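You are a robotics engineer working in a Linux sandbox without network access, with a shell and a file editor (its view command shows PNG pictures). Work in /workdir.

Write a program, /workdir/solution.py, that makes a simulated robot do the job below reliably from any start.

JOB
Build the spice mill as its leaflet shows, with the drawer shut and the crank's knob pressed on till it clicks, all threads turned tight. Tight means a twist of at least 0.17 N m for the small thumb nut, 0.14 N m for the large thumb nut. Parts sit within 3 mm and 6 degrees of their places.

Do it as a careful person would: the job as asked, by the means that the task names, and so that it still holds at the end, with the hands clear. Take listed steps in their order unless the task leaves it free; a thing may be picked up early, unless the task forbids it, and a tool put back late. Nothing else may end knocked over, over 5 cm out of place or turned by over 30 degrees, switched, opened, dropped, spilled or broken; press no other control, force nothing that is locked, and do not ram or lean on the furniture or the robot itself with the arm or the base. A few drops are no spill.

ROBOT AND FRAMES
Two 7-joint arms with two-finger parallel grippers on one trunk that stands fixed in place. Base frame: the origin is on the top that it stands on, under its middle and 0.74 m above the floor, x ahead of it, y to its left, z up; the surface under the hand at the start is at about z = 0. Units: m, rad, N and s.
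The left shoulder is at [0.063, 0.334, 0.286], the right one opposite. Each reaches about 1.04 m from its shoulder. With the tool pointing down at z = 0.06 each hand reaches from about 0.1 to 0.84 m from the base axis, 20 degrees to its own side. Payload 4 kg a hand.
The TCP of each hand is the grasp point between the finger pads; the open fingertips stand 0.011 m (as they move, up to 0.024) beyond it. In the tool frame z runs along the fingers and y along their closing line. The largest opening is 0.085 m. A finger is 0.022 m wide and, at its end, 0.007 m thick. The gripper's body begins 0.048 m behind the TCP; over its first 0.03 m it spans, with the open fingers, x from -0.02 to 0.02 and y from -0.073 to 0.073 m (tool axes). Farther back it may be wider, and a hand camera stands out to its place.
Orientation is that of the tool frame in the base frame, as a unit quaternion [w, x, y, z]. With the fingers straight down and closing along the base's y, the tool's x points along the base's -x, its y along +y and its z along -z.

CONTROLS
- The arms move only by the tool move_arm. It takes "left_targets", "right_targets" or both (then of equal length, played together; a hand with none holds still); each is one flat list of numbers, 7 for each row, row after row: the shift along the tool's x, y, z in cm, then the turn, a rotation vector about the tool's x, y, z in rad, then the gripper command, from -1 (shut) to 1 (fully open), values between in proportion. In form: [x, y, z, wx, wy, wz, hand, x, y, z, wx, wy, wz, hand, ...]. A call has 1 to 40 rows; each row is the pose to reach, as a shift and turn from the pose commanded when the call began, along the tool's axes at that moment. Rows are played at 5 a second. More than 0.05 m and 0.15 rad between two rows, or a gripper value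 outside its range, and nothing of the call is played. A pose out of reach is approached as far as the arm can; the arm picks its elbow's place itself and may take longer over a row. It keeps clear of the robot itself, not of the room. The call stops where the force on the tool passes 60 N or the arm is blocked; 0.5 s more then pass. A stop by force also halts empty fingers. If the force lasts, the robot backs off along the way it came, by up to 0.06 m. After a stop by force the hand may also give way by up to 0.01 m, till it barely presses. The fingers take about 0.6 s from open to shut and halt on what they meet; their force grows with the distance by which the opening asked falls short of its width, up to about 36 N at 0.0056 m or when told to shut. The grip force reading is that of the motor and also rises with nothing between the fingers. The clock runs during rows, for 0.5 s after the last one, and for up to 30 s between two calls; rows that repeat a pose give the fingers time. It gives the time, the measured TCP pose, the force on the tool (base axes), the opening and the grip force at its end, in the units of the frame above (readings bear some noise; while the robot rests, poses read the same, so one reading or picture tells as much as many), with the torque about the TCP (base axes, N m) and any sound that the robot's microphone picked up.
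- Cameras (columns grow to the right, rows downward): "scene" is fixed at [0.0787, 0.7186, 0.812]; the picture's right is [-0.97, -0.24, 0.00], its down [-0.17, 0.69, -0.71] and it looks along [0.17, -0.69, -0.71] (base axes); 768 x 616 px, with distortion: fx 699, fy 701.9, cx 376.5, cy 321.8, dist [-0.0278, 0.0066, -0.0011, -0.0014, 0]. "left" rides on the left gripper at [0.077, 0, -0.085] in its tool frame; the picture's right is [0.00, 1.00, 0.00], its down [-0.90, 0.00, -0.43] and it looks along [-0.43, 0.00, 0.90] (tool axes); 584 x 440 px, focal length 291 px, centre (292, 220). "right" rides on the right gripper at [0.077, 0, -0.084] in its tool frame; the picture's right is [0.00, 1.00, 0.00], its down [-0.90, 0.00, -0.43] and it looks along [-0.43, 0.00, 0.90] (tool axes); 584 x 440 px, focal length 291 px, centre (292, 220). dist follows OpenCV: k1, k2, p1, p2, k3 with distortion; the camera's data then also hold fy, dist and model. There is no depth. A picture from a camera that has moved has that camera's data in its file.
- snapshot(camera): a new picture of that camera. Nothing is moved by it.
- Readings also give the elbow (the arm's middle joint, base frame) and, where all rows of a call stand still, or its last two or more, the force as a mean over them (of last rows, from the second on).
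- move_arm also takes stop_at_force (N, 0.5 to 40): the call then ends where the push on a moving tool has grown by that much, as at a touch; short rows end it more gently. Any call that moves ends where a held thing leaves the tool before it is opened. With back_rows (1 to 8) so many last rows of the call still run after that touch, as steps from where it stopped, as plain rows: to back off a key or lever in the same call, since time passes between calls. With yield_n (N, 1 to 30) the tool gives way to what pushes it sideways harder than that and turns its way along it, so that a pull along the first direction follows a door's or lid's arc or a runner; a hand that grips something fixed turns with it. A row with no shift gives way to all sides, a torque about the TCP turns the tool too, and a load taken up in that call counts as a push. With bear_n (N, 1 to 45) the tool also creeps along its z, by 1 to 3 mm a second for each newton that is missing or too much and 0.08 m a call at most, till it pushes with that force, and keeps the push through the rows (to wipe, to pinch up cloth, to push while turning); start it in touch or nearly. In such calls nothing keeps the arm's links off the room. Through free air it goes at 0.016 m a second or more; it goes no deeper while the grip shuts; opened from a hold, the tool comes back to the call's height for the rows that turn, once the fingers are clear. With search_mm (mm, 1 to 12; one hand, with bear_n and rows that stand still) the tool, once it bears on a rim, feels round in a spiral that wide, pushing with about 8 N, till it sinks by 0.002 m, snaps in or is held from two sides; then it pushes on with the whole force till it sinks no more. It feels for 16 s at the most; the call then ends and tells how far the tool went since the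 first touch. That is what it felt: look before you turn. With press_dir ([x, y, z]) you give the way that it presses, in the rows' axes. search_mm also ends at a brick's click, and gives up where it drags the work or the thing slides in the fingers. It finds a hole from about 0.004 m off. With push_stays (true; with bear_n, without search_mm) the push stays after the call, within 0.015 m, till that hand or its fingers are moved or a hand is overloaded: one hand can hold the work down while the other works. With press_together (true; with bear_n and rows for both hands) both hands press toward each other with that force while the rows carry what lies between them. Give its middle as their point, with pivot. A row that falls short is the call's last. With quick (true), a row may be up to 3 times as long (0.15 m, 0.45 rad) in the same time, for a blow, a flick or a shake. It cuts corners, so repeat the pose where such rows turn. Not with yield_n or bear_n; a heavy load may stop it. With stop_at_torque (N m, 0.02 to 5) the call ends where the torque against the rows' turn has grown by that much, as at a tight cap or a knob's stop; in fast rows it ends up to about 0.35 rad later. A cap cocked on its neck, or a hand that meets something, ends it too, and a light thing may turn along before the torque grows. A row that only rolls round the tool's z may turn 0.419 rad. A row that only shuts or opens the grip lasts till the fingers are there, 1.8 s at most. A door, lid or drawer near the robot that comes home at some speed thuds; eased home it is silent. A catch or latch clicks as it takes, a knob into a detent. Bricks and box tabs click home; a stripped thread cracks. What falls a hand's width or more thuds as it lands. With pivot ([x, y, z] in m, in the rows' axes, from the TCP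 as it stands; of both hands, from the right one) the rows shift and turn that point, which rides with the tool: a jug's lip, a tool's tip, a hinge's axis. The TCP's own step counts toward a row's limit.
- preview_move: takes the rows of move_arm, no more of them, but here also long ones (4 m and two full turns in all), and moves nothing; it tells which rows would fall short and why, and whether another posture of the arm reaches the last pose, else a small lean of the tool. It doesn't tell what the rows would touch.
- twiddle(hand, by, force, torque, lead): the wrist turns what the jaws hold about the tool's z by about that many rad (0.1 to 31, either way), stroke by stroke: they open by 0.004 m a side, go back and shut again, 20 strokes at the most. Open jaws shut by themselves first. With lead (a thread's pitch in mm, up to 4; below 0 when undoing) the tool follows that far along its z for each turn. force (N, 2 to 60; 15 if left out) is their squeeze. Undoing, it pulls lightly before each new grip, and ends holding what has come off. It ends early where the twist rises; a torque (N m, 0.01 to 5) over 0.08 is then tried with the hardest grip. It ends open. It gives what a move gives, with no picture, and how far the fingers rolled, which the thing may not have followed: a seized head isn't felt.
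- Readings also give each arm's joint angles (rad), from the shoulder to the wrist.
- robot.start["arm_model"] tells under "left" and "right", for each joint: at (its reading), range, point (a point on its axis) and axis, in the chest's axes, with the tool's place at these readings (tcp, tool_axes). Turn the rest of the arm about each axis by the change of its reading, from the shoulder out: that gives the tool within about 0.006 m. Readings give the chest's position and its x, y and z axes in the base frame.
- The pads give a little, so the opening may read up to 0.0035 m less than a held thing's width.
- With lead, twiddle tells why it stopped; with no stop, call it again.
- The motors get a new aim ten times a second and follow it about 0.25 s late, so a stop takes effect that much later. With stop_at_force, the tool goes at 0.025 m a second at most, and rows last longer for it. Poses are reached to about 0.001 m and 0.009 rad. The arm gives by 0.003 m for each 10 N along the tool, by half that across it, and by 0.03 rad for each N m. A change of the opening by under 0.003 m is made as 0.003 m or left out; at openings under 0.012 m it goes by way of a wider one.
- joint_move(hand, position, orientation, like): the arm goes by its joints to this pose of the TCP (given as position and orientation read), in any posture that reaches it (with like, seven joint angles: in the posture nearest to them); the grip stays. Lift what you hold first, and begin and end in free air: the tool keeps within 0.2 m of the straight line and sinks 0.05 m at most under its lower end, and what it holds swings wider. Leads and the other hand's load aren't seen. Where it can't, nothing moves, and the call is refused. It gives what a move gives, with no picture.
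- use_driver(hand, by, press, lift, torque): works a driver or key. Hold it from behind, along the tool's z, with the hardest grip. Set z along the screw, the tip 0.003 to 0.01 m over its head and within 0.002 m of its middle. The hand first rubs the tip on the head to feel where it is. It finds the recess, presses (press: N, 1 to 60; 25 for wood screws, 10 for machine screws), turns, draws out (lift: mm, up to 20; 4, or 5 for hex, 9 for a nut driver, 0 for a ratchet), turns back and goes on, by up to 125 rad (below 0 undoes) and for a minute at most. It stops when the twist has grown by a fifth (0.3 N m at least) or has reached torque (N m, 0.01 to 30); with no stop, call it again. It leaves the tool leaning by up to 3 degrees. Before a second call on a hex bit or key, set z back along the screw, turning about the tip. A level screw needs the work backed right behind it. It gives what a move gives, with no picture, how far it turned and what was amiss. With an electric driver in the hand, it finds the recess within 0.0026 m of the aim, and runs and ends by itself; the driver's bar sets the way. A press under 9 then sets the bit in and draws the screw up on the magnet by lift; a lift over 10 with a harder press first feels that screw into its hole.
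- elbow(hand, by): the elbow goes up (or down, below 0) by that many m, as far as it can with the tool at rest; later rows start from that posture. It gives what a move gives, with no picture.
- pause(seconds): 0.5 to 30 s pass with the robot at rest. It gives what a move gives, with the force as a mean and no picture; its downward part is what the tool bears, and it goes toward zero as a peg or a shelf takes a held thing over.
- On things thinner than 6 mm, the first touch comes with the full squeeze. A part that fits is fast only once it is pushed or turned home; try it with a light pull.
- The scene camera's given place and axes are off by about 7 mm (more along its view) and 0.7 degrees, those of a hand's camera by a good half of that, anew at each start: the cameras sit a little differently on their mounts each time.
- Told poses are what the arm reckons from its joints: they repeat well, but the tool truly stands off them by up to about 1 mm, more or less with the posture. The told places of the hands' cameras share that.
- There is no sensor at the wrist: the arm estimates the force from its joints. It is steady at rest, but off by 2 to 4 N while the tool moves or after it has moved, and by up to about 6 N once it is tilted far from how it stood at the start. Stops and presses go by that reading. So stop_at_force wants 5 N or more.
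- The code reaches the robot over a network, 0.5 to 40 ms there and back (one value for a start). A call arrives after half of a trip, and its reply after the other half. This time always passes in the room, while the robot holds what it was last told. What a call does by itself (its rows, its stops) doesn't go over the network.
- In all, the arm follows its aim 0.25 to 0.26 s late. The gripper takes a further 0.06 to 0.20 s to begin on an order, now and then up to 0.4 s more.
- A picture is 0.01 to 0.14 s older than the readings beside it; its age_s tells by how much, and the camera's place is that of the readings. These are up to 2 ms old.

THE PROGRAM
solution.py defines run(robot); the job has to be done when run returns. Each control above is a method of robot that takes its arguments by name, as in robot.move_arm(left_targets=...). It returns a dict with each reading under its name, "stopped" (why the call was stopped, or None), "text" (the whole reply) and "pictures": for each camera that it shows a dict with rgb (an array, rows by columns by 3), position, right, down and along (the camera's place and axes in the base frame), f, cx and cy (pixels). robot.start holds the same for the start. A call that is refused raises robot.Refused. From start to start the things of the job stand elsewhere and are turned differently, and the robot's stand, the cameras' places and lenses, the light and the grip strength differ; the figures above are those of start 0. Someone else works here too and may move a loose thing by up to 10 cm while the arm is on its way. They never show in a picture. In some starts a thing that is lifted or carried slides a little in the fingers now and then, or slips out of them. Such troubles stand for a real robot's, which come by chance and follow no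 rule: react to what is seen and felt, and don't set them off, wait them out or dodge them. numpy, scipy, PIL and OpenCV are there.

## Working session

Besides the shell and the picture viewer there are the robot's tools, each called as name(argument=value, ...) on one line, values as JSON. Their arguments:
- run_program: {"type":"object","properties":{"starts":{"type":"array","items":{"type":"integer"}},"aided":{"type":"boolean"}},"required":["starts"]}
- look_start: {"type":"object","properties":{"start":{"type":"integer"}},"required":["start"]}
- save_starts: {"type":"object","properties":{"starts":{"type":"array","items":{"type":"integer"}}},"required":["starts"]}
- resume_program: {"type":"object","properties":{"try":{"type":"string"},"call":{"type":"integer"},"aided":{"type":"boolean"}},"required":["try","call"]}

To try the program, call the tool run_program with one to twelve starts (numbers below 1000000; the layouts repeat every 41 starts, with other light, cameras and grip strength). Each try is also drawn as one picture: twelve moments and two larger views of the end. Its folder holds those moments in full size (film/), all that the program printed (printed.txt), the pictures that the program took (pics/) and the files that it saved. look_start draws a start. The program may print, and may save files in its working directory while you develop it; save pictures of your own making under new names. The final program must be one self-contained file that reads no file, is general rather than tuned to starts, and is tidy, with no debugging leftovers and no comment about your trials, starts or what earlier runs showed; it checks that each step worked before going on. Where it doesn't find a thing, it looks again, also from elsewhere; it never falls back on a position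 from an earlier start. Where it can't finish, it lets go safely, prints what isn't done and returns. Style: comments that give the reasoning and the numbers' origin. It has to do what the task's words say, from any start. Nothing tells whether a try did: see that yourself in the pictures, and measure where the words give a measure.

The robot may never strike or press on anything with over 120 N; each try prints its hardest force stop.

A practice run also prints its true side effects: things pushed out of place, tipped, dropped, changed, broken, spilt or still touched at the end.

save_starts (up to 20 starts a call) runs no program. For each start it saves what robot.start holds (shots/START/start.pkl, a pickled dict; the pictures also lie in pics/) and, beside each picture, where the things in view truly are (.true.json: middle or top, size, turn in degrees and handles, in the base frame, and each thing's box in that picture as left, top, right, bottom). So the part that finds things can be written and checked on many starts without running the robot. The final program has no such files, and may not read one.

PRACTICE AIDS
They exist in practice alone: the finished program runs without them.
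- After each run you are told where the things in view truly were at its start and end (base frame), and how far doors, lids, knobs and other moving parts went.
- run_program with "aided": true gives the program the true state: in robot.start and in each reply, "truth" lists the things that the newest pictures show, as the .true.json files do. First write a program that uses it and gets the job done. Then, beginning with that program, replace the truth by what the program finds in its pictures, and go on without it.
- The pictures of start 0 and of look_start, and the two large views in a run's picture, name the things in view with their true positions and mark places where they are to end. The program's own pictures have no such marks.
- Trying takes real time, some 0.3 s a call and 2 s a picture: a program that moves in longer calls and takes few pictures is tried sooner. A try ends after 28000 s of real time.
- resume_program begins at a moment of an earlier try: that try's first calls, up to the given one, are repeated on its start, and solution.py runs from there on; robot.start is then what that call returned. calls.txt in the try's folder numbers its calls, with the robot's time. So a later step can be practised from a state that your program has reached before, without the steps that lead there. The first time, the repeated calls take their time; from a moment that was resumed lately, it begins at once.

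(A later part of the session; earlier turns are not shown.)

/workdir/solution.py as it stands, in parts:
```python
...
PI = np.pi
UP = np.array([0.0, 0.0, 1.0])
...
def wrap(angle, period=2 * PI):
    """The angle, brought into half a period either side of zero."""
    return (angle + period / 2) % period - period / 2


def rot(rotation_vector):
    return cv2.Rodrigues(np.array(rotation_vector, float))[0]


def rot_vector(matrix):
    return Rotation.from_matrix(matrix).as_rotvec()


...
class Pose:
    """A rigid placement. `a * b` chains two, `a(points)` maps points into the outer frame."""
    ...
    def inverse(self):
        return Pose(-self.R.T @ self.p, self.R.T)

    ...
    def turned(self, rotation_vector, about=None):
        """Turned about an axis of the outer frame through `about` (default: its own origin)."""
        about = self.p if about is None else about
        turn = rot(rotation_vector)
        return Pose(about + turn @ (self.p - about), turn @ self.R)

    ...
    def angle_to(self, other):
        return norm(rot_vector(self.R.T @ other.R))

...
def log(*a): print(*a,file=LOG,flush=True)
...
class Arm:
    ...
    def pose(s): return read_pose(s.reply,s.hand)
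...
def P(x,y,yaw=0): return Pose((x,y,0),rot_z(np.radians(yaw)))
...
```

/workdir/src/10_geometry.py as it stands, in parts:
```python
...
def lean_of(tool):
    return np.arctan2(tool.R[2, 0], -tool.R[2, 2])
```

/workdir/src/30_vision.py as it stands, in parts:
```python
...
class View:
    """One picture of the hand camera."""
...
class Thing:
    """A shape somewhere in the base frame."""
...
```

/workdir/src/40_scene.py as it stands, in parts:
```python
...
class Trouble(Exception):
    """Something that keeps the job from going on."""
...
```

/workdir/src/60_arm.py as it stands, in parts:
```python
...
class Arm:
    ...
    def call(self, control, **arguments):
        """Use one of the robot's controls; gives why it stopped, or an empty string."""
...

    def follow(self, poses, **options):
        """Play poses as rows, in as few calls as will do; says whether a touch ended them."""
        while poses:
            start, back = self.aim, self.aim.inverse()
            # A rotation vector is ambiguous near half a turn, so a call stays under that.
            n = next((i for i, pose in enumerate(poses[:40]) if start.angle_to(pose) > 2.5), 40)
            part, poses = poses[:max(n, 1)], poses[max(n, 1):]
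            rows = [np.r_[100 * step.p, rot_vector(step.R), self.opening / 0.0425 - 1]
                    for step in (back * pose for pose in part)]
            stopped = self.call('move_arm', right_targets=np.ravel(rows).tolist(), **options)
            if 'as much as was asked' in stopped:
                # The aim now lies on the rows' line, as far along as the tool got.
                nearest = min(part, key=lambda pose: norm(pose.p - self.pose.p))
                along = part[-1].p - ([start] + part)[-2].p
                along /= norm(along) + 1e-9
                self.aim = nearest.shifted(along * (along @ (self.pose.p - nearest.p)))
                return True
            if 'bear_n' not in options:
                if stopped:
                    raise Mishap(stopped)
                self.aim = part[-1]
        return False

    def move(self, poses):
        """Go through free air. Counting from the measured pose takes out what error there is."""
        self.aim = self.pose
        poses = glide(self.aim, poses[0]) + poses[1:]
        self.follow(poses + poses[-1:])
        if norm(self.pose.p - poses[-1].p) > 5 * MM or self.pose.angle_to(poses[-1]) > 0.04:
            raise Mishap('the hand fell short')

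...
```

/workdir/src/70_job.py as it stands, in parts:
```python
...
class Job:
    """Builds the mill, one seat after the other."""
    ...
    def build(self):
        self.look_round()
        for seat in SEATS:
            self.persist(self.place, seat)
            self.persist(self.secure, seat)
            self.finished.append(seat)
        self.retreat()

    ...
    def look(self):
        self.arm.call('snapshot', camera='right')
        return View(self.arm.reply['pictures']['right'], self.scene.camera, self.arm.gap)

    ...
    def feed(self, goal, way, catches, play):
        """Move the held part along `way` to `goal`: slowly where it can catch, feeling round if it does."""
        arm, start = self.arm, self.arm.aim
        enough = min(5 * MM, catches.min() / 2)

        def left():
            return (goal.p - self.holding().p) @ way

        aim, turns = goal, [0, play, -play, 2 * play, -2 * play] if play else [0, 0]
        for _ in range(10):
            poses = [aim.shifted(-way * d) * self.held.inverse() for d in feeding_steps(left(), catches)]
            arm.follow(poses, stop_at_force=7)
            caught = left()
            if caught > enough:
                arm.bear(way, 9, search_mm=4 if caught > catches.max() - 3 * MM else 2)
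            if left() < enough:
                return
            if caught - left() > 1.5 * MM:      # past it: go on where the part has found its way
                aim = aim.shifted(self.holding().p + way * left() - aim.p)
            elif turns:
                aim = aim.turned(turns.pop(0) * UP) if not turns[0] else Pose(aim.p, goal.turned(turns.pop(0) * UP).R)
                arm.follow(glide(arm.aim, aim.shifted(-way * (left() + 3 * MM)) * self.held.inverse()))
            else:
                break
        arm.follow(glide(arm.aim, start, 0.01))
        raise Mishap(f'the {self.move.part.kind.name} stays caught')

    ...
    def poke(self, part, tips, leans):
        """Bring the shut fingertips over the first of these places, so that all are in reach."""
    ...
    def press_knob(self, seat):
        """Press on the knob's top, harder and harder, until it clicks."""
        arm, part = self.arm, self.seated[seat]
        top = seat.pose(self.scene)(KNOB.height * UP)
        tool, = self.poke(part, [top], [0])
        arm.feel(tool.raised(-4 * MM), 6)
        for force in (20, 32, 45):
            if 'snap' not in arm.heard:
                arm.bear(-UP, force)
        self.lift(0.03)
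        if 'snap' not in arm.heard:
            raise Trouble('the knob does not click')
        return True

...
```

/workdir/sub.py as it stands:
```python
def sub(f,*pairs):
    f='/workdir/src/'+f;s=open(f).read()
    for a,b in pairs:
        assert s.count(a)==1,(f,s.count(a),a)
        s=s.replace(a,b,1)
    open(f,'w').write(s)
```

```bash
cd /workdir && cat t22.py t23.py; sed -n 1,60p runs/013_start41/log.txt 2>/dev/null | cut -c1-220
```

```text
exec(open('lib.py').read())
M=pickle.load(open('v/mills.pkl','rb'));M[38]=(vec(.395,-.55,0),0)
LF={**pickle.load(open('v/leaf0.pkl','rb')),**pickle.load(open('v/leaf20.pkl','rb'))}
def scene_of(k,rng):
    S=Scene();p,yaw=M[k];S.mill=Thing(MILL,Pose(p,rot_z(yaw)));S.counter=p[1]-0.382
    (q,L),kn=LF[k];S.leaflet=Thing(LEAFLET,L);S.parts=[Part(t.shape,t.pose) for t in truth(k)]
    if kn and kn[0]>.35: S.parts.append(Part(KNOB,kn[1]))
    for kind in KINDS:
        while sum(p.kind is kind for p in S.parts)<kind.count:
            P=Part(kind,Pose((rng.uniform(.08,.55),p[1]+rng.uniform(-.33,.35),0),rot_z(rng.uniform(0,7)))*kind.resting(kind.tilts[0]))
            if all(o.clearance(P.pose(kind.points))>0.0119 for o in Planner(S).obstacles) and min(norm(q.middle-P.middle)-q.kind.radius for q in S.parts)>.035: S.parts.append(P);P.made=1
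    return S
def dry(S,k):
    J=Job.__new__(Job);J.scene=S;out=[];t0=time.time();tm=0
    for seat in SEATS:
        for n in range(8):
            t=time.time()
            try: m=J.next_move(seat)
            except Trouble as e:
                ps=[p for p in S.loose() if p.kind is seat.kind];p=ps[0]
                out.append(f'!!{seat.kind.name}{"*" if hasattr(p,"made") else ""} {np.round(p.middle[:2],3)}');p.pose=seat.pose(S);p.state=Part.MOUNTED;break
            tm=max(tm,time.time()-t)
            m.part.pose=m.goal
            if m.seat:
                m.part.pose=seat.pose(S);m.part.state=Part.MOUNTED
                if m.cost>3.2 or V: out.append(f'{seat.kind.name[:7]}(c{m.cost:.1f} l{lean_of(m.grasp.tool):.2f} y{m.tool.yaw:.1f}'+(f' h{m.grasp.hold.width*1e3:.0f})' if seat.kind is DRAWER else ')'))
                break
            m.part.pose=m.goal.raised(-m.goal(m.part.kind.points)[:,2].min())
            out.append(f'>{m.part.kind.name[:9]}')
        else: out.append('!!LOOP')
    if V or len(out)>4 or '!!' in ''.join(out) or '(' in ''.join(out): print(k,np.round(S.mill.pose.p[:2],2),' '.join(out),'| %.0fs max %.0f'%(time.time()-t0,tm),flush=True)
V=False
if __name__=='__main__':
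    V=len(sys.argv)==2
    for k in map(int,sys.argv[1:]): dry(scene_of(k,np.random.default_rng(k)),k)
exec(open('t22.py').read().split("V=False")[0])
from collections import Counter
def why(S,part):
    P=Planner(S,part);c=Counter();ok=[]
    def nm(o): return 'furn' if o is None else o if isinstance(o,str) else getattr(o.shape,'name','mill' if o is S.mill else 'leaflet')
    for g in grasps(part.kind,part.pose):
        h=gripper(g.hold.opening)
        if posture(g.tool) is None: c['posture']+=1;continue
        if g.tool(h.body)[:,2].min()<.008: c['low']+=1;continue
        cost,b=P.hand_cost(g.tool,g.hold.opening)
        if cost==np.inf:
            c['hit '+'+'.join(sorted({nm(o) for o,r in P.near(g.tool(h.points)) if r<.003}))]+=1;continue
        if not way_up(S,g.tool): c['wayup']+=1;continue
        if not P.way_in(g.tool,g.hold.opening): c['wayin']+=1;continue
        c['ok' if not b else 'blocked']+=1;ok.append((round(g.tool.yaw,1),round(lean_of(g.tool),2)))
    print(part.kind.name,part.middle[:2],'yaw %.2f'%part.pose.yaw,dict(c),np.array(ok[:6]).tolist())
if __name__=='__main__':
  for k,name,xy in [(2,'washer',(.58,.169)),(6,'upper',(0,0)),(8,'crank',(0,0)),(15,'drawer',(0,0)),(15,'knob',(0,0)),(21,'crank',(0,0)),(22,'crank',(0,0)),(27,'crank',(0,0)),(28,'burr ring',(0,0)),(28,'drawer',(0,0)),(29,'pillar',(.577,-.381)),(33,'washer',(.055,-.087)),(34,'large',(0,0)),(35,'crank',(0,0)),(38,'copper',(0,0)),(11,'knob',(0,0)),(3,'knob',(0,0)),(5,'knob',(0,0))]:
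    S=scene_of(k,np.random.default_rng(k));p=min([p for p in S.parts if p.kind.name.startswith(name)],key=lambda p:norm(p.middle[:2]-xy))
    print(k,S.mill.pose.p[:2],'leaf %.3f'%S.leaflet.pose.p[0],end=' ');why(S,p)
joint_move  {} t 14.2 p [0.2496, 0.5999, 0.45] st None F [-1.4, -1.4, 3.5] [0.44, -0.44, 0.18] gap 0.0853 0.1 q [-0.73  0.04  0.25  1.36 -0.01  1.74 -2.16] {}
   like [-0.96  0.05  0.    1.35 -0.    1.74 -2.18] err [-0.4 -0.1  0. ] [-0.004 -0.002 -0.002]
joint_move  {} t 18.5 p [0.1643, -0.2023, 0.2702] st None F [0.7, 0.2, 1.0] [0.0, 0.0, 0.06] gap 0.0853 0.2 q [ 0.44  0.03 -0.14  2.07 -0.16  1.47  2.82] {}
   like [ 0.57  0.02  0.    2.07 -0.16  1.47  2.82] err [ 0.  -0.2  0.2] [ 0.001 -0.004  0.001]
joint_move  {} t 19.3 p [0.1644, -0.2022, 0.2702] st None F [0.7, 0.1, 1.0] [0.01, 0.0, 0.06] gap 0.0853 0.0 q [ 0.44  0.03 -0.14  2.07 -0.16  1.47  2.82] {}
   like [ 0.57  0.02  0.    2.07 -0.16  1.47  2.82] err [ 0.1 -0.1  0.2] [ 0.001 -0.002  0.003]
move_arm jaws {} t 20.2 p [0.1644, -0.2022, 0.2701] st None F [0.7, 0.1, 1.0] [0.01, 0.01, 0.06] gap 0.059 0.1 q [ 0.44  0.03 -0.14  2.07 -0.16  1.47  2.82] {}
move_arm  {} t 21.9 p [0.1631, -0.2029, 0.0858] st None F [-0.9, 0.6, -0.1] [-0.15, -0.13, 0.18] gap 0.059 0.0 q [ 0.47  0.47 -0.13  2.37 -0.17  0.74  2.88] {}
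   err [-1.2 -0.8  0.2] [-0.005  0.005 -0.004]
move_arm  {} t 23.2 p [0.1648, -0.2015, 0.04] st None F [-0.1, -0.4, 2.5] [0.06, -0.17, 0.12] gap 0.059 0.1 q [ 0.39  0.63 -0.24  2.39 -0.08  0.55  2.8 ] {}
   err [ 0.5  0.6 -0.6] [ 0.002  0.    -0.001]
move_arm  {} t 24.3 p [0.1647, -0.2017, 0.0261] st None F [2.5, 0.7, 1.4] [-0.06, 0.17, 0.13] gap 0.059 0.0 q [ 0.36  0.69 -0.29  2.4   0.    0.49  2.72] {}
   err [0.4 0.4 0.5] [ 0.002  0.    -0.003]
move_arm jaws {} t 26.0 p [0.1647, -0.2018, 0.0262] st None F [1.7, 1.7, 0.6] [-0.33, 0.16, 0.23] gap 0.0446 35.8 q [ 0.36  0.68 -0.29  2.4   0.    0.49  2.71] {}
#### grip lburr 0.0446 [1.7, 1.7, 0.6]
move_arm  {} t 26.9 p [0.1639, -0.2025, 0.0457] st None F [0.6, -0.3, -0.4] [0.01, -0.03, -0.01] gap 0.0446 35.4 q [ 0.34  0.62 -0.31  2.39 -0.01  0.57  2.71] {}
   err [-0.4 -0.4  0.1] [-0.001  0.004 -0.005]
move_arm  {} t 28.6 p [0.1638, -0.2032, 0.2706] st None F [0.8, 1.9, -1.2] [-0.26, 0.08, 0.2] gap 0.0446 36.0 q [ 0.15  0.04 -0.43  2.06 -0.15  1.47  2.81] {}
   err [-0.5 -1.1  0.6] [ 0.003 -0.002  0.003]
joint_move  {} t 30.7 p [0.353, -0.0601, 0.2697] st None F [0.4, -0.4, -1.2] [-0.1, 0.0, 0.04] gap 0.0446 35.2 q [ 0.51  0.44  0.04  1.51 -0.35  1.5   2.36] {}
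   like [ 0.48  0.44  0.    1.52 -0.34  1.49  2.34] err [-0.1  0.5 -0.3] [-0.004  0.002  0.004]
move_arm  {} t 31.5 p [0.3532, -0.0618, 0.2413] st None F [-0.9, 0.7, 1.0] [-0.3, -0.27, 0.08] gap 0.0446 36.1 q [ 0.5   0.46  0.03  1.58 -0.35  1.41  2.39] {}
   err [ 0.1 -1.2  0.4] [ 0.003 -0.003 -0.006]
move_arm  {} t 32.6 p [0.353, -0.0596, 0.2318] st None F [2.8, 0.0, -0.4] [-0.18, 0.28, 0.18] gap 0.0446 36.0 q [ 0.5   0.48  0.03  1.59 -0.35  1.39  2.4 ] {}
   err [-0.1  1.  -0.1] [ 0.002 -0.001  0.005]
move_arm  {'stop_at_force': 6} t 35.2 p [0.3537, -0.0607, 0.222] st None F [-0.1, 0.0, -1.2] [-0.27, -0.13, 0.21] gap 0.0446 35.9 q [ 0.49  0.48  0.02  1.61 -0.35  1.36  2.4 ] {}
   err [ 0.6 -0.1  0.1] [ 0.001 -0.002 -0.006]
#### ins lburr 0 [  0.7   0.  129.8] False
move_arm  {'stop_at_force': 10} t 40.7 p [0.3542, -0.0611, 0.0974] st None F [5.9, 0.9, -0.3] [-0.21, 0.21, 0.15] gap 0.0446 35.5 q [ 0.48  0.68  0.    1.74 -0.39  1.05  2.52] {}
   err [ 0.4 -0.5  0.2] [-0.     0.002  0.003]
move_arm  {'stop_at_force': 6} t 42.3 p [0.3541, -0.0612, 0.0944] st stopped in row 5 (right hand): the force on the tool changed by as much as was asked; the commanded pose now lies on the row's line, as far along as th
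   err [ 0.3 -0.6  6.2] [-0.     0.004  0.001]
#### seat lburr [344.7 -57.6  68.2] True
move_arm jaws {} t 43.2 p [0.3526, -0.0614, 0.0947] st None F [-1.0, 1.5, 1.3] [-0.3, -0.23, 0.07] gap 0.0551 0.1 q [ 0.48  0.68 -0.    1.75 -0.39  1.04  2.52] {}
move_arm  {} t 45.6 p [0.3528, -0.0618, 0.2708] st None F [0.0, 2.4, 0.9] [-0.51, -0.05, 0.09] gap 0.0551 0.0 q [ 0.48  0.44 -0.    1.52 -0.34  1.49  2.35] {}
   err [ 0.2 -0.4  0.8] [-0.002 -0.002  0.001]
joint_move  {} t 47.6 p [0.4409, -0.2644, 0.2695] st None F [1.3, 1.2, 1.7] [-0.27, 0.11, 0.17] gap 0.0551 0.0 q [ 0.01  0.52 -0.02  1.39 -0.18  1.65  2.74] {}
   like [ 0.02  0.52  0.    1.39 -0.18  1.65  2.74] err [ 0.1 -0.3 -0.5] [ 0.001 -0.001 -0.001]
joint_move  {} t 48.3 p [0.4411, -0.264, 0.2696] st None F [0.7, 1.3, 1.2] [-0.28, 0.09, 0.14] gap 0.0551 0.1 q [ 0.01  0.52 -0.02  1.39 -0.17  1.65  2.73] {}
   like [ 0.02  0.52  0.    1.39 -0.18  1.65  2.74] err [ 0.3  0.1 -0.4] [ 0.001 -0.001 -0.001]
move_arm jaws {} t 49.5 p [0.4411, -0.264, 0.2696] st None F [0.7, 1.2, 1.1] [-0.27, 0.1, 0.14] gap 0.0324 0.0 q [ 0.01  0.52 -0.02  1.39 -0.17  1.65  2.73] {}
move_arm  {} t 51.2 p [0.44, -0.265, 0.0875] st None F [-1.0, 0.0, 1.1] [-0.15, -0.12, 0.1] gap 0.0324 0.1 q [-0.02  0.75 -0.06  1.63 -0.16  1.18  2.79] {}
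   err [-0.8 -0.9  0. ] [-0.     0.001  0.001]
move_arm  {} t 52.5 p [0.4404, -0.2637, 0.0428] st None F [1.0, -0.4, 1.2] [-0.08, 0.06, 0.11] gap 0.0324 0.1 q [-0.    0.83 -0.05  1.65 -0.17  1.08  2.82] {}
   err [-0.4  0.4  0.3] [-0.     0.001  0.001]
move_arm  {} t 53.8 p [0.4413, -0.2639, 0.0273] st None F [-1.1, -0.7, 0.7] [-0.12, -0.2, 0.0] gap 0.0324 0.0 q [-0.02  0.86 -0.08  1.65 -0.15  1.04  2.8 ] {}
   err [ 0.5  0.2 -0.2] [ 0.001 -0.002  0.001]
move_arm jaws {} t 55.0 p [0.4413, -0.2639, 0.0272] st None F [-1.1, -0.7, 0.7] [-0.12, -0.19, 0.0] gap 0.0176 36.1 q [-0.02  0.87 -0.08  1.65 -0.15  1.04  2.8 ] {}
#### grip bush 0.0176 [-1.1, -0.7, 0.7]
move_arm  {} t 56.1 p [0.4408, -0.264, 0.0474] st None F [1.7, 0.9, 1.1] [-0.35, 0.17, -0.03] gap 0.0176 35.9 q [-0.03  0.83 -0.08  1.64 -0.14  1.09  2.79] {}
   err [ 0.   0.1 -0.1] [ 0.001 -0.004  0.001]
move_arm  {} t 58.0 p [0.4414, -0.2643, 0.2704] st None F [0.8, 1.0, 0.6] [-0.36, 0.13, 0.13] gap 0.0176 36.2 q [-0.03  0.52 -0.09  1.38 -0.15  1.65  2.7 ] {}
   err [ 0.6 -0.2  0.4] [-0.002  0.003 -0.   ]
joint_move  {} t 60.0 p [0.3536, -0.0607, 0.2702] st None F [0.8, 1.3, 1.8] [-0.26, -0.13, 0.09] gap 0.0176 35.8 q [ 0.5   0.44  0.04  1.52 -0.35  1.5   2.36] {}
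   like [ 0.48  0.44  0.    1.51 -0.34  1.49  2.35] err [-0.6  0.2  0.2] [ 0. -0.  0.]
move_arm  {} t 60.8 p [0.3547, -0.0611, 0.2413] st None F [1.2, 1.3, 1.1] [-0.26, 0.07, 0.25] gap 0.0176 35.9 q [ 0.49  0.47  0.03  1.57 -0.36  1.42  2.39] {}
   err [ 0.5 -0.2 -0.6] [ 0.     0.    -0.002]
move_arm  {} t 62.0 p [0.354, -0.0608, 0.2331] st None F [1.3, 0.8, 2.7] [-0.27, -0.1, 0.11] gap 0.0176 35.2 q [ 0.49  0.48  0.03  1.58 -0.36  1.4   2.4 ] {}
   err [-0.2  0.1  0.2] [-0.001  0.002  0.001]
move_arm  {'stop_at_force': 6} t 64.7 p [0.3544, -0.0609, 0.2232] st None F [1.2, -1.0, 2.6] [-0.1, -0.05, 0.02] gap 0.0176 36.0 q [ 0.49  0.49  0.02  1.6  -0.36  1.37  2.4 ] {}
```

```bash
cd /workdir && ls runs/ && ls runs/005_start0 runs/005_start0/pics | head -60; ls runs/013_start41/ | tail -30; ls pics | head; cat runs/013_start41/printed.txt | head -20
```

```text
003_start0
004_start0
005_start0
005_start16
005_start17
005_start22
005_start5
005_start7
006_start0
007_start0
008_start0
009_start0
010_start0
011_start0
012_start0
013_start123
013_start41
013_start82
runs/005_start0:
calls.txt
film.png
m0.pkl
m0.png
m1.pkl
m1.png
m2.pkl
m2.png
m3.pkl
m3.png
m4.pkl
m4.png
m5.pkl
m5.png
printed.txt
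s0.pkl
s0.png
s1.pkl
s1.png
s2.pkl
s2.png
s3.pkl
s3.png
s4.pkl
s4.png
s5.pkl
s5.png
s6.pkl
s6.png
shut.pkl
shut.png
solution.py
pillar2_done.pkl
pillar2_done.png
pillar2_hover.pkl
pillar2_hover.png
printed.txt
ring_done.pkl
ring_done.png
ring_hover.pkl
ring_hover.png
snut1_hover.pkl
snut1_hover.png
snut1_tw0.pkl
snut1_tw0.png
snut1_tw1.pkl
snut1_tw1.png
snut1_tw2.pkl
snut1_tw2.png
solution.py
uburr_done.pkl
uburr_done.png
uburr_hover.pkl
uburr_hover.png
washer1_done.pkl
washer1_done.png
washer1_hover.pkl
washer1_hover.png
washer2_done.pkl
washer2_done.png
washer2_hover.pkl
washer2_hover.pngls: cannot access 'runs/005_start0/pics': No such file or directory
```

```bash
cd /workdir && df -h . | tail -1 && cat > dev/hooks.py <<'EOF'


# ================================================================ DEV HOOKS (not part of the final program)
import pickle as _pk, time as _tm, traceback as _tb, base64 as _b64, zlib as _zl
np.set_printoptions(suppress=True, linewidth=250, precision=3)
_LOG = open('log.txt', 'w')
_N = {'call': 0, 'pic': 0, 'job': None}
def _log(*a):
    print(*a, file=_LOG, flush=True)
def _mm(v): return np.round(np.asarray(v) * 1e3, 1).tolist()
def _ps(P): return 'None' if P is None else f'{_mm(P.p)} yaw {P.yaw:.3f} up {np.round(P.R[:, 2], 3).tolist()}'
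def _tool(P): return f'{_mm(P.p)} yaw {P.yaw:.3f} lean {lean_of(P):.3f}'
def _plain(P): return None if P is None else (P.p.tolist(), P.R.tolist())
def _unplain(d): return None if d is None else Pose(d[0], np.array(d[1]))
def _state(J):
    S = J.scene
    return dict(camera={k: (v.tolist() if hasattr(v, 'tolist') else v) for k, v in S.camera.__dict__.items()},
                mill=S.mill and _plain(S.mill.pose), leaflet=S.leaflet and _plain(S.leaflet.pose), counter=S.counter and float(S.counter),
                parts=[dict(pose=_plain(p.pose), state=p.state, fell=p.fell) for p in S.parts],
                strays=[s.tolist() for s in S.strays], seated={SEATS.index(s): S.parts.index(p) for s, p in J.seated.items()},
                finished=[SEATS.index(s) for s in J.finished], held=_plain(J.held), call=_N['call'], opening=J.arm.opening,
                part=J.move and S.parts.index(J.move.part))
def _restore(J, d):
    S = J.scene
    S.camera.__dict__.update({k: np.array(v) if isinstance(v, list) else v for k, v in d['camera'].items()})
    S.mill = d['mill'] and Thing(MILL, _unplain(d['mill'])); S.leaflet = d['leaflet'] and Thing(LEAFLET, _unplain(d['leaflet'])); S.counter = d['counter']
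    for p, e in zip(S.parts, d['parts']): p.pose, p.state, p.fell = _unplain(e['pose']), e['state'], e['fell']
    S.strays = [np.array(s) for s in d['strays']]
    J.seated = {SEATS[i]: S.parts[j] for i, j in d['seated'].items()}; J.finished = [SEATS[i] for i in d['finished']]
    if hasattr(J, 'arm'): J.arm.opening = d['opening']
    _N['call'] = d['call']

_call = Arm.call
def _logged_call(self, control, **a):
    if control == 'twiddle' and DEV.get('no_twiddle'):
        _log('   (twiddle skipped)'); return 'torque asked for'
    want = None
    if control == 'move_arm':
        r = np.reshape(a['right_targets'], (-1, 7)); want = self.aim * Pose(r[-1, :3] / 100, rot(r[-1, 3:6]))
    before = self.reply
    try:
        return _call(self, control, **a)
    finally:
        R = self.reply
        if R is before:
            _log('   REFUSED', control, {k: v for k, v in a.items() if k != 'right_targets'})
        else:
            _N['call'] += 1
            opts = {k: (np.round(v, 2).tolist() if k != 'hand' else v) for k, v in a.items() if k not in ('right_targets', 'position', 'orientation', 'camera')}
            err = f' n{len(r)} err {_mm(self.pose.p - want.p)} {self.pose.angle_to(want):.3f}' if want else ''
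            txt = (R['stopped'] or '')[:150] if R['stopped'] else ''
            txt = 'TOUCH ' + txt[:18] if 'as much as was asked' in txt else txt
            if 'search_mm' in a or control == 'twiddle' or 'bear_n' in a: txt += ' || ' + ' '.join(l for l in R['text'].split('\n') if not l.startswith(('left_', 'right_', 'chest', 'clock')))[:400]
            _log(f"  {_N['call']} t{R['clock']:.1f} {control} {opts or ''} {_tool(self.pose)}{err} F{np.round(R['right_contact_force'], 1).tolist()} g{R['right_finger_gap'] * 1e3:.1f} q{np.round(R['right_joint angles'], 1).tolist()}", R.get('heard') or '', txt)
            if control == 'snapshot':
                _N['pic'] += 1
                pic = dict(R['pictures']['right']); pic['rgb'] = cv2.imencode('.png', pic['rgb'])[1].tobytes()
                _pk.dump(dict(pic=pic, gap=self.gap, state=_state(_N['job']), truth=R.get('truth')), open(f"p{_N['call']:03d}.pkl", 'wb'))
Arm.call = _logged_call

def _wrap(cls, name, before=None, after=None):
    f = getattr(cls, name)
    def g(self, *a, **k):
        if before: _log(before(self, *a, **k))
        t = _tm.process_time(); r = f(self, *a, **k); t = _tm.process_time() - t
        if after: _log(after(self, r, *a, **k), f'({t:.1f}s)' if t > 3 else '')
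        return r
    setattr(cls, name, g)
def _loc(S, P): return 'None' if P is None else _ps(S.mill.pose.inverse() * P)
_wrap(Scene, 'find_mill', after=lambda s, r, v: f'find_mill {r} {s.mill and _ps(s.mill.pose)}')
_wrap(Scene, 'calibrate', after=lambda s, r, v: f'calibrate {r} {_ps(s.mill.pose)} fix {_mm(s.camera.fix)}')
_wrap(Scene, 'find_room', after=lambda s, r, v: f'find_room {r} {s.leaflet and _ps(s.leaflet.pose)} {s.counter}')
_wrap(Scene, 'search', after=lambda s, r, p, v, z, floor=0: f'search {p.kind.name} floor {floor:.3f} q {r[0]:.2f} {_ps(r[1])}')
_wrap(Scene, 'refit', after=lambda s, r, p, v: f'refit {p.kind.name} q {r[0]:.2f} moved {r[1] and _mm(r[1].p - p.pose.p)} {r[1] and round(r[1].angle_to(p.pose), 3)}')
_wrap(Scene, 'along_seat', after=lambda s, r, p, seat, v: f'along_seat {p.kind.name} q {r[0]:.2f} off {_mm(r[1].p - seat.pose(s).p)} yaw {wrap(r[1].yaw - seat.pose(s).yaw, 2 * PI / (p.kind.turns or 1e9)):.3f}')
_wrap(Job, 'next_move', after=lambda j, m, seat: f'MOVE {m.part.kind.name} {"seat" if m.seat else "ASIDE"} cost {m.cost:.2f} hold {m.grasp.hold.width * 1e3:.1f} from {_tool(m.grasp.tool)} to {_tool(m.tool)}')
_wrap(Job, 'note', before=lambda j, m: f'MISHAP {type(m).__name__}: {str(m)[:200]}')
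_wrap(Job, 'hunt', before=lambda j, p, *a: f'HUNT {p.kind.name} {_ps(p.pose)}')
_wrap(Job, 'take_aim', after=lambda j, r, *a: f'take_aim shift {_mm(r)} slid {_mm(j.arm.pose.R @ (j.held.p - j.move.grasp.held.p))} turn {np.round(j.arm.pose.R @ rot_vector(j.held.R @ j.move.grasp.held.R.T), 3).tolist()}')
_wrap(Job, 'let_go', before=lambda j: f'let_go {j.held and _loc(j.scene, j.arm.pose * j.held)}')

_persist = Job.persist
def _logged_persist(self, step, seat):
    if seat in self.finished or step.__name__ == 'place' and seat in self.seated: return
    if SEATS.index(seat) >= DEV.get('stop', 99): raise Trouble('dev stop')
    if step.__name__ == 'place' or isinstance(seat, (DrawerSeat, KnobSeat)):
        _log(f"==== {SEATS.index(seat)} {step.__name__} {seat.kind.name} call {_N['call']} t {self.arm.reply['clock']:.0f}")
        _pk.dump(_state(self), open(f"c{_N['call']:03d}.pkl", 'wb'))
    return _persist(self, step, seat)
Job.persist = _logged_persist
_init = Job.__init__
def _logged_init(self, robot):
    _init(self, robot); _N['job'] = self
    if DEV.get('resume'):
        _restore(self, _pk.loads(_zl.decompress(_b64.b64decode(DEV['resume'])))); self.look_round = lambda: None
Job.__init__ = _logged_init
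_run = run
def run(robot):
    try:
        _run(robot)
    except Exception:
        _log(_tb.format_exc()); print('CRASH', _tb.format_exc()[-300:])
    J = _N['job']; text = open('log.txt').read()
    _log('END', J.arm.reply['clock']); print('t', round(J.arm.reply['clock']), 'mishaps', text.count('MISHAP'), 'hunts', text.count('HUNT'), 'aside', text.count('ASIDE'))
EOF
cat > build.py <<'EOF'
"""build.py [final] [key=value ...] ; resume=runs/xxx/cNNN.pkl"""
import sys,glob,base64,zlib
src=''.join(open(f).read() for f in sorted(glob.glob('/workdir/src/*.py')))
if 'final' not in sys.argv:
    dev={}
    for a in sys.argv[1:]:
        k,v=a.split('=');dev[k]=base64.b64encode(zlib.compress(open(v,'rb').read())).decode() if k=='resume' else v if k=='extra' else eval(v)
    src+=f'\nDEV = {dev!r}\n'+open('/workdir/dev/hooks.py').read()
    if 'extra' in dev: src+=open(dev['extra']).read()
compile(src,'solution.py','exec');open('/workdir/solution.py','w').write(src)
EOF
python - <<'EOF'
from sub import sub
sub('70_job.py',("""        aim, turns = goal, [0, play, -play, 2 * play, -2 * play] if play else [0, 0]
""","""        aim, turns = goal, [share * play for share in (1, -1, 2, -2)]
"""),("""                aim = aim.turned(turns.pop(0) * UP) if not turns[0] else Pose(aim.p, goal.turned(turns.pop(0) * UP).R)
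""","""                aim = Pose(aim.p, goal.turned(turns.pop(0) * UP).R)
"""),("""        tool, = self.poke(part, [top], [0])
""","""        tool, = self.poke(part, [top], [0])
        arm.heard = ''
"""))
EOF
python build.py stop=3 && python -c "
import ast;ast.parse(open('solution.py').read())"
```

```text
/dev/vda        252G  2.1G   80G   3% /
```

run_program(starts=[0,5,7])

```text
start 0: the program crashed; ended at 19 s after 3 calls; force stops 0; side effects: none; picture: runs/014_start0/film.png
truly, at the start (base frame, m): mill drawer middle [0.228, 0.168, 0.019], turned 116.0 degrees; lower burr middle [0.155, -0.204, 0.007], turned 97.0 degrees; copper bush middle [0.431, -0.26, 0.005], turned 90.0 degrees; upper burr middle [0.244, -0.009, 0.051], turned 142.0 degrees; green burr ring middle [0.46, -0.33, 0.018], turned -109.0 degrees; hopper middle [0.378, 0.215, 0.023], turned -83.0 degrees; pillar middle [0.426, -0.012, 0.018], turned 20.0 degrees; red fibre washer middle [0.235, 0.082, 0.004], turned -166.0 degrees; pillar middle [0.247, -0.095, 0.018], turned -42.0 degrees; red fibre washer middle [0.478, 0.079, 0.004], turned -12.0 degrees; hopper lid middle [0.448, -0.121, 0.011], turned -146.0 degrees; crank middle [0.366, -0.284, 0.014], turned 71.0 degrees; steel collar middle [0.249, -0.28, 0.004], turned -37.0 degrees; small thumb nut middle [0.182, 0.076, 0.007], turned 83.0 degrees; small thumb nut middle [0.248, 0.344, 0.007], turned 76.0 degrees; large thumb nut middle [0.251, -0.157, 0.007], turned -129.0 degrees
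truly, at the end (base frame, m): mill drawer middle [0.228, 0.168, 0.019], turned 116.0 degrees; lower burr middle [0.155, -0.204, 0.007], turned 97.0 degrees; copper bush middle [0.431, -0.26, 0.005], turned 90.0 degrees; upper burr middle [0.244, -0.009, 0.051], turned 142.0 degrees; green burr ring middle [0.46, -0.33, 0.018], turned -109.0 degrees; hopper middle [0.378, 0.215, 0.023], turned -83.0 degrees; pillar middle [0.426, -0.012, 0.018], turned 20.0 degrees; red fibre washer middle [0.235, 0.082, 0.004], turned -166.0 degrees; pillar middle [0.247, -0.095, 0.018], turned -42.0 degrees; red fibre washer middle [0.478, 0.079, 0.004], turned -12.0 degrees; hopper lid middle [0.448, -0.121, 0.011], turned -146.0 degrees; crank middle [0.366, -0.284, 0.014], turned 71.0 degrees; steel collar middle [0.249, -0.28, 0.004], turned -37.0 degrees; small thumb nut middle [0.182, 0.076, 0.007], turned 83.0 degrees; small thumb nut middle [0.248, 0.344, 0.007], turned 76.0 degrees; large thumb nut middle [0.251, -0.157, 0.007], turned -129.0 degrees
CRASH   {_N['call']} t{R['clock']:.1f} {control} {opts or ''} {_tool(self.pose)}{err} F{np.round(R['right_contact_force'], 1).tolist()} g{R['right_finger_gap'] * 1e3:.1f} q{np.round(R['right_joint angles'], 1).tolist()}", R.get('heard') or '', txt)
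                            ~^^^^^^^^^
KeyError: 'clock'

Traceback (most recent call last):
  File "solution.py", line 1970, in run
    _log('END', J.arm.reply['clock']); print('t', round(J.arm.reply['clock']), 'mishaps', text.count('MISHAP'), 'hunts', text.count('HUNT'), 'aside', text.count('ASIDE'))
                ~~~~~~~~~~~^^^^^^^^^
KeyError: 'clock'

start 5: the program crashed; ended at 13 s after 3 calls; force stops 0; side effects: none; picture: runs/014_start5/film.png
truly, at the start (base frame, m): mill drawer middle [0.104, 0.221, 0.019], turned 11.0 degrees; lower burr middle [0.157, -0.187, 0.007], turned -15.0 degrees; copper bush middle [0.428, -0.167, 0.005], turned -66.0 degrees; upper burr middle [0.529, -0.318, 0.051], turned -50.0 degrees; green burr ring middle [0.224, -0.037, 0.018], turned -109.0 degrees; hopper middle [0.35, 0.178, 0.023], turned -90.0 degrees; pillar middle [0.264, -0.187, 0.018], turned 74.0 degrees; red fibre washer middle [0.201, 0.182, 0.004], turned -22.0 degrees; pillar middle [0.444, 0.03, 0.018], turned 40.0 degrees; red fibre washer middle [0.258, 0.096, 0.004], turned 93.0 degrees; hopper lid middle [0.179, 0.091, 0.011], turned -92.0 degrees; crank middle [0.393, -0.296, 0.014], turned -110.0 degrees; steel collar middle [0.161, -0.299, 0.004], turned -44.0 degrees; small thumb nut middle [0.45, 0.292, 0.007], turned -95.0 degrees; small thumb nut middle [0.444, 0.121, 0.007], turned -51.0 degrees; large thumb nut middle [0.509, -0.398, 0.007], turned -99.0 degrees
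truly, at the end (base frame, m): mill drawer middle [0.104, 0.221, 0.019], turned 11.0 degrees; lower burr middle [0.157, -0.187, 0.007], turned -15.0 degrees; copper bush middle [0.428, -0.167, 0.005], turned -66.0 degrees; upper burr middle [0.529, -0.318, 0.051], turned -50.0 degrees; green burr ring middle [0.224, -0.037, 0.018], turned -109.0 degrees; hopper middle [0.35, 0.178, 0.023], turned -90.0 degrees; pillar middle [0.264, -0.187, 0.018], turned 74.0 degrees; red fibre washer middle [0.201, 0.182, 0.004], turned -22.0 degrees; pillar middle [0.444, 0.03, 0.018], turned 40.0 degrees; red fibre washer middle [0.258, 0.096, 0.004], turned 93.0 degrees; hopper lid middle [0.179, 0.091, 0.011], turned -92.0 degrees; crank middle [0.393, -0.296, 0.014], turned -110.0 degrees; steel collar middle [0.161, -0.299, 0.004], turned -44.0 degrees; small thumb nut middle [0.45, 0.292, 0.007], turned -95.0 degrees; small thumb nut middle [0.444, 0.121, 0.007], turned -51.0 degrees; large thumb nut middle [0.509, -0.398, 0.007], turned -99.0 degrees
CRASH   {_N['call']} t{R['clock']:.1f} {control} {opts or ''} {_tool(self.pose)}{err} F{np.round(R['right_contact_force'], 1).tolist()} g{R['right_finger_gap'] * 1e3:.1f} q{np.round(R['right_joint angles'], 1).tolist()}", R.get('heard') or '', txt)
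                            ~^^^^^^^^^
KeyError: 'clock'

Traceback (most recent call last):
  File "solution.py", line 1970, in run
    _log('END', J.arm.reply['clock']); print('t', round(J.arm.reply['clock']), 'mishaps', text.count('MISHAP'), 'hunts', text.count('HUNT'), 'aside', text.count('ASIDE'))
                ~~~~~~~~~~~^^^^^^^^^
KeyError: 'clock'

start 7: the program crashed; ended at 14 s after 3 calls; force stops 0; side effects: none; picture: runs/014_start7/film.png
truly, at the start (base frame, m): mill drawer middle [0.207, -0.055, 0.019], turned 27.0 degrees; lower burr middle [0.28, -0.412, 0.007], turned 33.0 degrees; copper bush middle [0.39, -0.478, 0.005], turned 113.0 degrees; upper burr middle [0.621, -0.579, 0.051], turned 160.0 degrees; green burr ring middle [0.126, -0.555, 0.018], turned -47.0 degrees; hopper middle [0.463, -0.055, 0.023], turned -113.0 degrees; pillar middle [0.499, -0.505, 0.018], turned -79.0 degrees; red fibre washer middle [0.526, -0.247, 0.004], turned -78.0 degrees; pillar middle [0.088, -0.409, 0.018], turned 102.0 degrees; red fibre washer middle [0.09, -0.198, 0.004], turned 145.0 degrees; hopper lid middle [0.274, -0.208, 0.011], turned -110.0 degrees; crank middle [0.182, -0.384, 0.014], turned -110.0 degrees; steel collar middle [0.259, -0.314, 0.004], turned 82.0 degrees; small thumb nut middle [0.492, -0.3, 0.007], turned -179.0 degrees; small thumb nut middle [0.182, -0.234, 0.007], turned 15.0 degrees; large thumb nut middle [0.4, -0.594, 0.007], turned 88.0 degrees
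truly, at the end (base frame, m): mill drawer middle [0.207, -0.055, 0.019], turned 27.0 degrees; lower burr middle [0.28, -0.412, 0.007], turned 33.0 degrees; copper bush middle [0.39, -0.478, 0.005], turned 113.0 degrees; upper burr middle [0.621, -0.579, 0.051], turned 160.0 degrees; green burr ring middle [0.126, -0.555, 0.018], turned -47.0 degrees; hopper middle [0.463, -0.055, 0.023], turned -113.0 degrees; pillar middle [0.499, -0.505, 0.018], turned -79.0 degrees; red fibre washer middle [0.526, -0.247, 0.004], turned -78.0 degrees; pillar middle [0.088, -0.409, 0.018], turned 102.0 degrees; red fibre washer middle [0.09, -0.198, 0.004], turned 145.0 degrees; hopper lid middle [0.274, -0.208, 0.011], turned -110.0 degrees; crank middle [0.182, -0.384, 0.014], turned -110.0 degrees; steel collar middle [0.259, -0.314, 0.004], turned 82.0 degrees; small thumb nut middle [0.492, -0.3, 0.007], turned -179.0 degrees; small thumb nut middle [0.182, -0.234, 0.007], turned 15.0 degrees; large thumb nut middle [0.4, -0.594, 0.007], turned 88.0 degrees
CRASH   {_N['call']} t{R['clock']:.1f} {control} {opts or ''} {_tool(self.pose)}{err} F{np.round(R['right_contact_force'], 1).tolist()} g{R['right_finger_gap'] * 1e3:.1f} q{np.round(R['right_joint angles'], 1).tolist()}", R.get('heard') or '', txt)
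                            ~^^^^^^^^^
KeyError: 'clock'

Traceback (most recent call last):
  File "solution.py", line 1970, in run
    _log('END', J.arm.reply['clock']); print('t', round(J.arm.reply['clock']), 'mishaps', text.count('MISHAP'), 'hunts', text.count('HUNT'), 'aside', text.count('ASIDE'))
                ~~~~~~~~~~~^^^^^^^^^
KeyError: 'clock'
```

```bash
cd /workdir && python - <<'EOF'
from sub import sub
sub('60_arm.py',("""    def follow(self, poses, **options):""","""    def picture(self):
        return self.robot.snapshot(camera='right')['pictures']['right']

    def follow(self, poses, **options):"""))
sub('70_job.py',("""        self.arm.call('snapshot', camera='right')
        return View(self.arm.reply['pictures']['right'], self.scene.camera, self.arm.gap)""","""        return View(self.arm.picture(), self.scene.camera, self.arm.gap)"""))
s=open('dev/hooks.py').read()
i=s.index("            if control == 'snapshot':");j=s.index("Arm.call = _logged_call")
s=s[:i]+s[j:]
s=s.replace("Arm.call = _logged_call\n","""Arm.call = _logged_call
def _picture(self):
    R = self.robot.snapshot(camera='right'); _N['call'] += 1
    pic = dict(R['pictures']['right']); pic['rgb'] = cv2.imencode('.png', pic['rgb'])[1].tobytes()
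    _pk.dump(dict(pic=pic, gap=self.gap, state=_state(_N['job']), truth=R.get('truth')), open(f"p{_N['call']:03d}.pkl", 'wb'))
    _log(f"  {_N['call']} PIC")
    return R['pictures']['right']
Arm.picture = _picture
""")
open('dev/hooks.py','w').write(s)
EOF
python build.py stop=3; cat runs/014_start0/log.txt runs/014_start0/calls.txt; ls runs/014_start0
```

```text
  1 t18.4 joint_move {'hand': 'left', 'like': [0.96, 0.05, 0.0, 1.35, -0.0, 1.74, 2.18]} [307.0, -216.7, 413.8] yaw -0.000 lean -0.000 F[-0.1, 0.1, -0.1] g85.1 q[1.3, -0.2, 0.7, 1.6, 0.1, 1.6, 2.6]  
  2 t19.1 move_arm  [307.0, -216.7, 413.8] yaw -0.000 lean -0.000 n1 err [0.0, 0.0, 0.0] 0.000 F[0.0, 0.1, 0.0] g85.1 q[1.3, -0.2, 0.7, 1.6, 0.1, 1.6, 2.6]  
Traceback (most recent call last):
  File "solution.py", line 1908, in _logged_call
    return _call(self, control, **a)
  File "solution.py", line 1366, in call
    self.aim = self.pose
               ^^^^^^^^^
  File "solution.py", line 1350, in pose
    return hand_pose(self.reply, 'right')
  File "solution.py", line 1331, in hand_pose
    w, x, y, z = reply[hand + '_orientation']
                 ~~~~~^^^^^^^^^^^^^^^^^^^^^^^
KeyError: 'right_orientation'

During handling of the above exception, another exception occurred:

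Traceback (most recent call last):
  File "solution.py", line 1966, in run
    _run(robot)
    ~~~~^^^^^^^
  File "solution.py", line 1858, in run
    job.build()
    ~~~~~~~~~^^
  File "solution.py", line 1460, in build
    self.look_round()
    ~~~~~~~~~~~~~~~^^
  File "solution.py", line 1508, in look_round
    views = [self.look()]
             ~~~~~~~~~^^
  File "solution.py", line 1483, in look
    self.arm.call('snapshot', camera='right')
    ~~~~~~~~~~~~~^^^^^^^^^^^^^^^^^^^^^^^^^^^^
  File "solution.py", line 1920, in _logged_call
    _log(f"  {_N['call']} t{R['clock']:.1f} {control} {opts or ''} {_tool(self.pose)}{err} F{np.round(R['right_contact_force'], 1).tolist()} g{R['right_finger_gap'] * 1e3:.1f} q{np.round(R['right_joint angles'], 1).tolist()}", R.get('heard') or '', txt)
                            ~^^^^^^^^^
KeyError: 'clock'

1 18.4 s joint_move
2 19.1 s move_arm
3 19.2 s snapshot
calls.txt
film
film.png
log.txt
pics
printed.txt
solution.py
```

run_program(starts=[5])

```text
start 5: the program ran to its end; ended at 138 s after 51 calls; force stops 0; side effects: none; picture: runs/015_start5/film.png
truly, at the start (base frame, m): mill drawer middle [0.104, 0.221, 0.019], turned 11.0 degrees; lower burr middle [0.157, -0.187, 0.007], turned -15.0 degrees; copper bush middle [0.428, -0.167, 0.005], turned -66.0 degrees; upper burr middle [0.529, -0.318, 0.051], turned -50.0 degrees; green burr ring middle [0.224, -0.037, 0.018], turned -109.0 degrees; hopper middle [0.35, 0.178, 0.023], turned -90.0 degrees; pillar middle [0.264, -0.187, 0.018], turned 74.0 degrees; red fibre washer middle [0.201, 0.182, 0.004], turned -22.0 degrees; pillar middle [0.444, 0.03, 0.018], turned 40.0 degrees; red fibre washer middle [0.258, 0.096, 0.004],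 turned 93.0 degrees; hopper lid middle [0.179, 0.091, 0.011], turned -92.0 degrees; crank middle [0.393, -0.296, 0.014], turned -110.0 degrees; steel collar middle [0.161, -0.299, 0.004], turned -44.0 degrees; small thumb nut middle [0.45, 0.292, 0.007], turned -95.0 degrees; small thumb nut middle [0.444, 0.121, 0.007], turned -51.0 degrees; large thumb nut middle [0.509, -0.398, 0.007], turned -99.0 degrees
truly, at the end (base frame, m): mill drawer middle [0.014, 0.218, 0.019], turned 8.0 degrees; lower burr middle [0.157, -0.187, 0.007], turned -15.0 degrees; copper bush middle [0.428, -0.167, 0.005], turned -66.0 degrees; upper burr middle [0.529, -0.318, 0.051], turned -50.0 degrees; hopper middle [0.35, 0.178, 0.023], turned -90.0 degrees; pillar middle [0.264, -0.187, 0.018], turned 74.0 degrees; red fibre washer middle [0.201, 0.182, 0.004], turned -22.0 degrees; pillar middle [0.444, 0.03, 0.018], turned 40.0 degrees; red fibre washer middle [0.258, 0.096, 0.004], turned 93.0 degrees; hopper lid middle [0.179, 0.091, 0.011], turned -92.0 degrees; crank middle [0.393, -0.296, 0.014], turned -110.0 degrees; steel collar middle [0.161, -0.299, 0.004], turned -44.0 degrees; small thumb nut middle [0.45, 0.292, 0.007], turned -95.0 degrees; small thumb nut middle [0.444, 0.121, 0.007], turned -51.0 degrees; large thumb nut middle [0.509, -0.398, 0.007], turned -99.0 degrees; crank knob middle [0.298, -0.248, 0.013], turned -155.0 degrees
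Stopped: there is no way to take the drawer
Not done: drawer, lower burr, copper bush, upper burr, pillar, pillar, burr ring, hopper, washer, washer, small thumb nut, small thumb nut, lid, crank, collar, large thumb nut, knob
t 138 mishaps 0 hunts 1 aside 1
```

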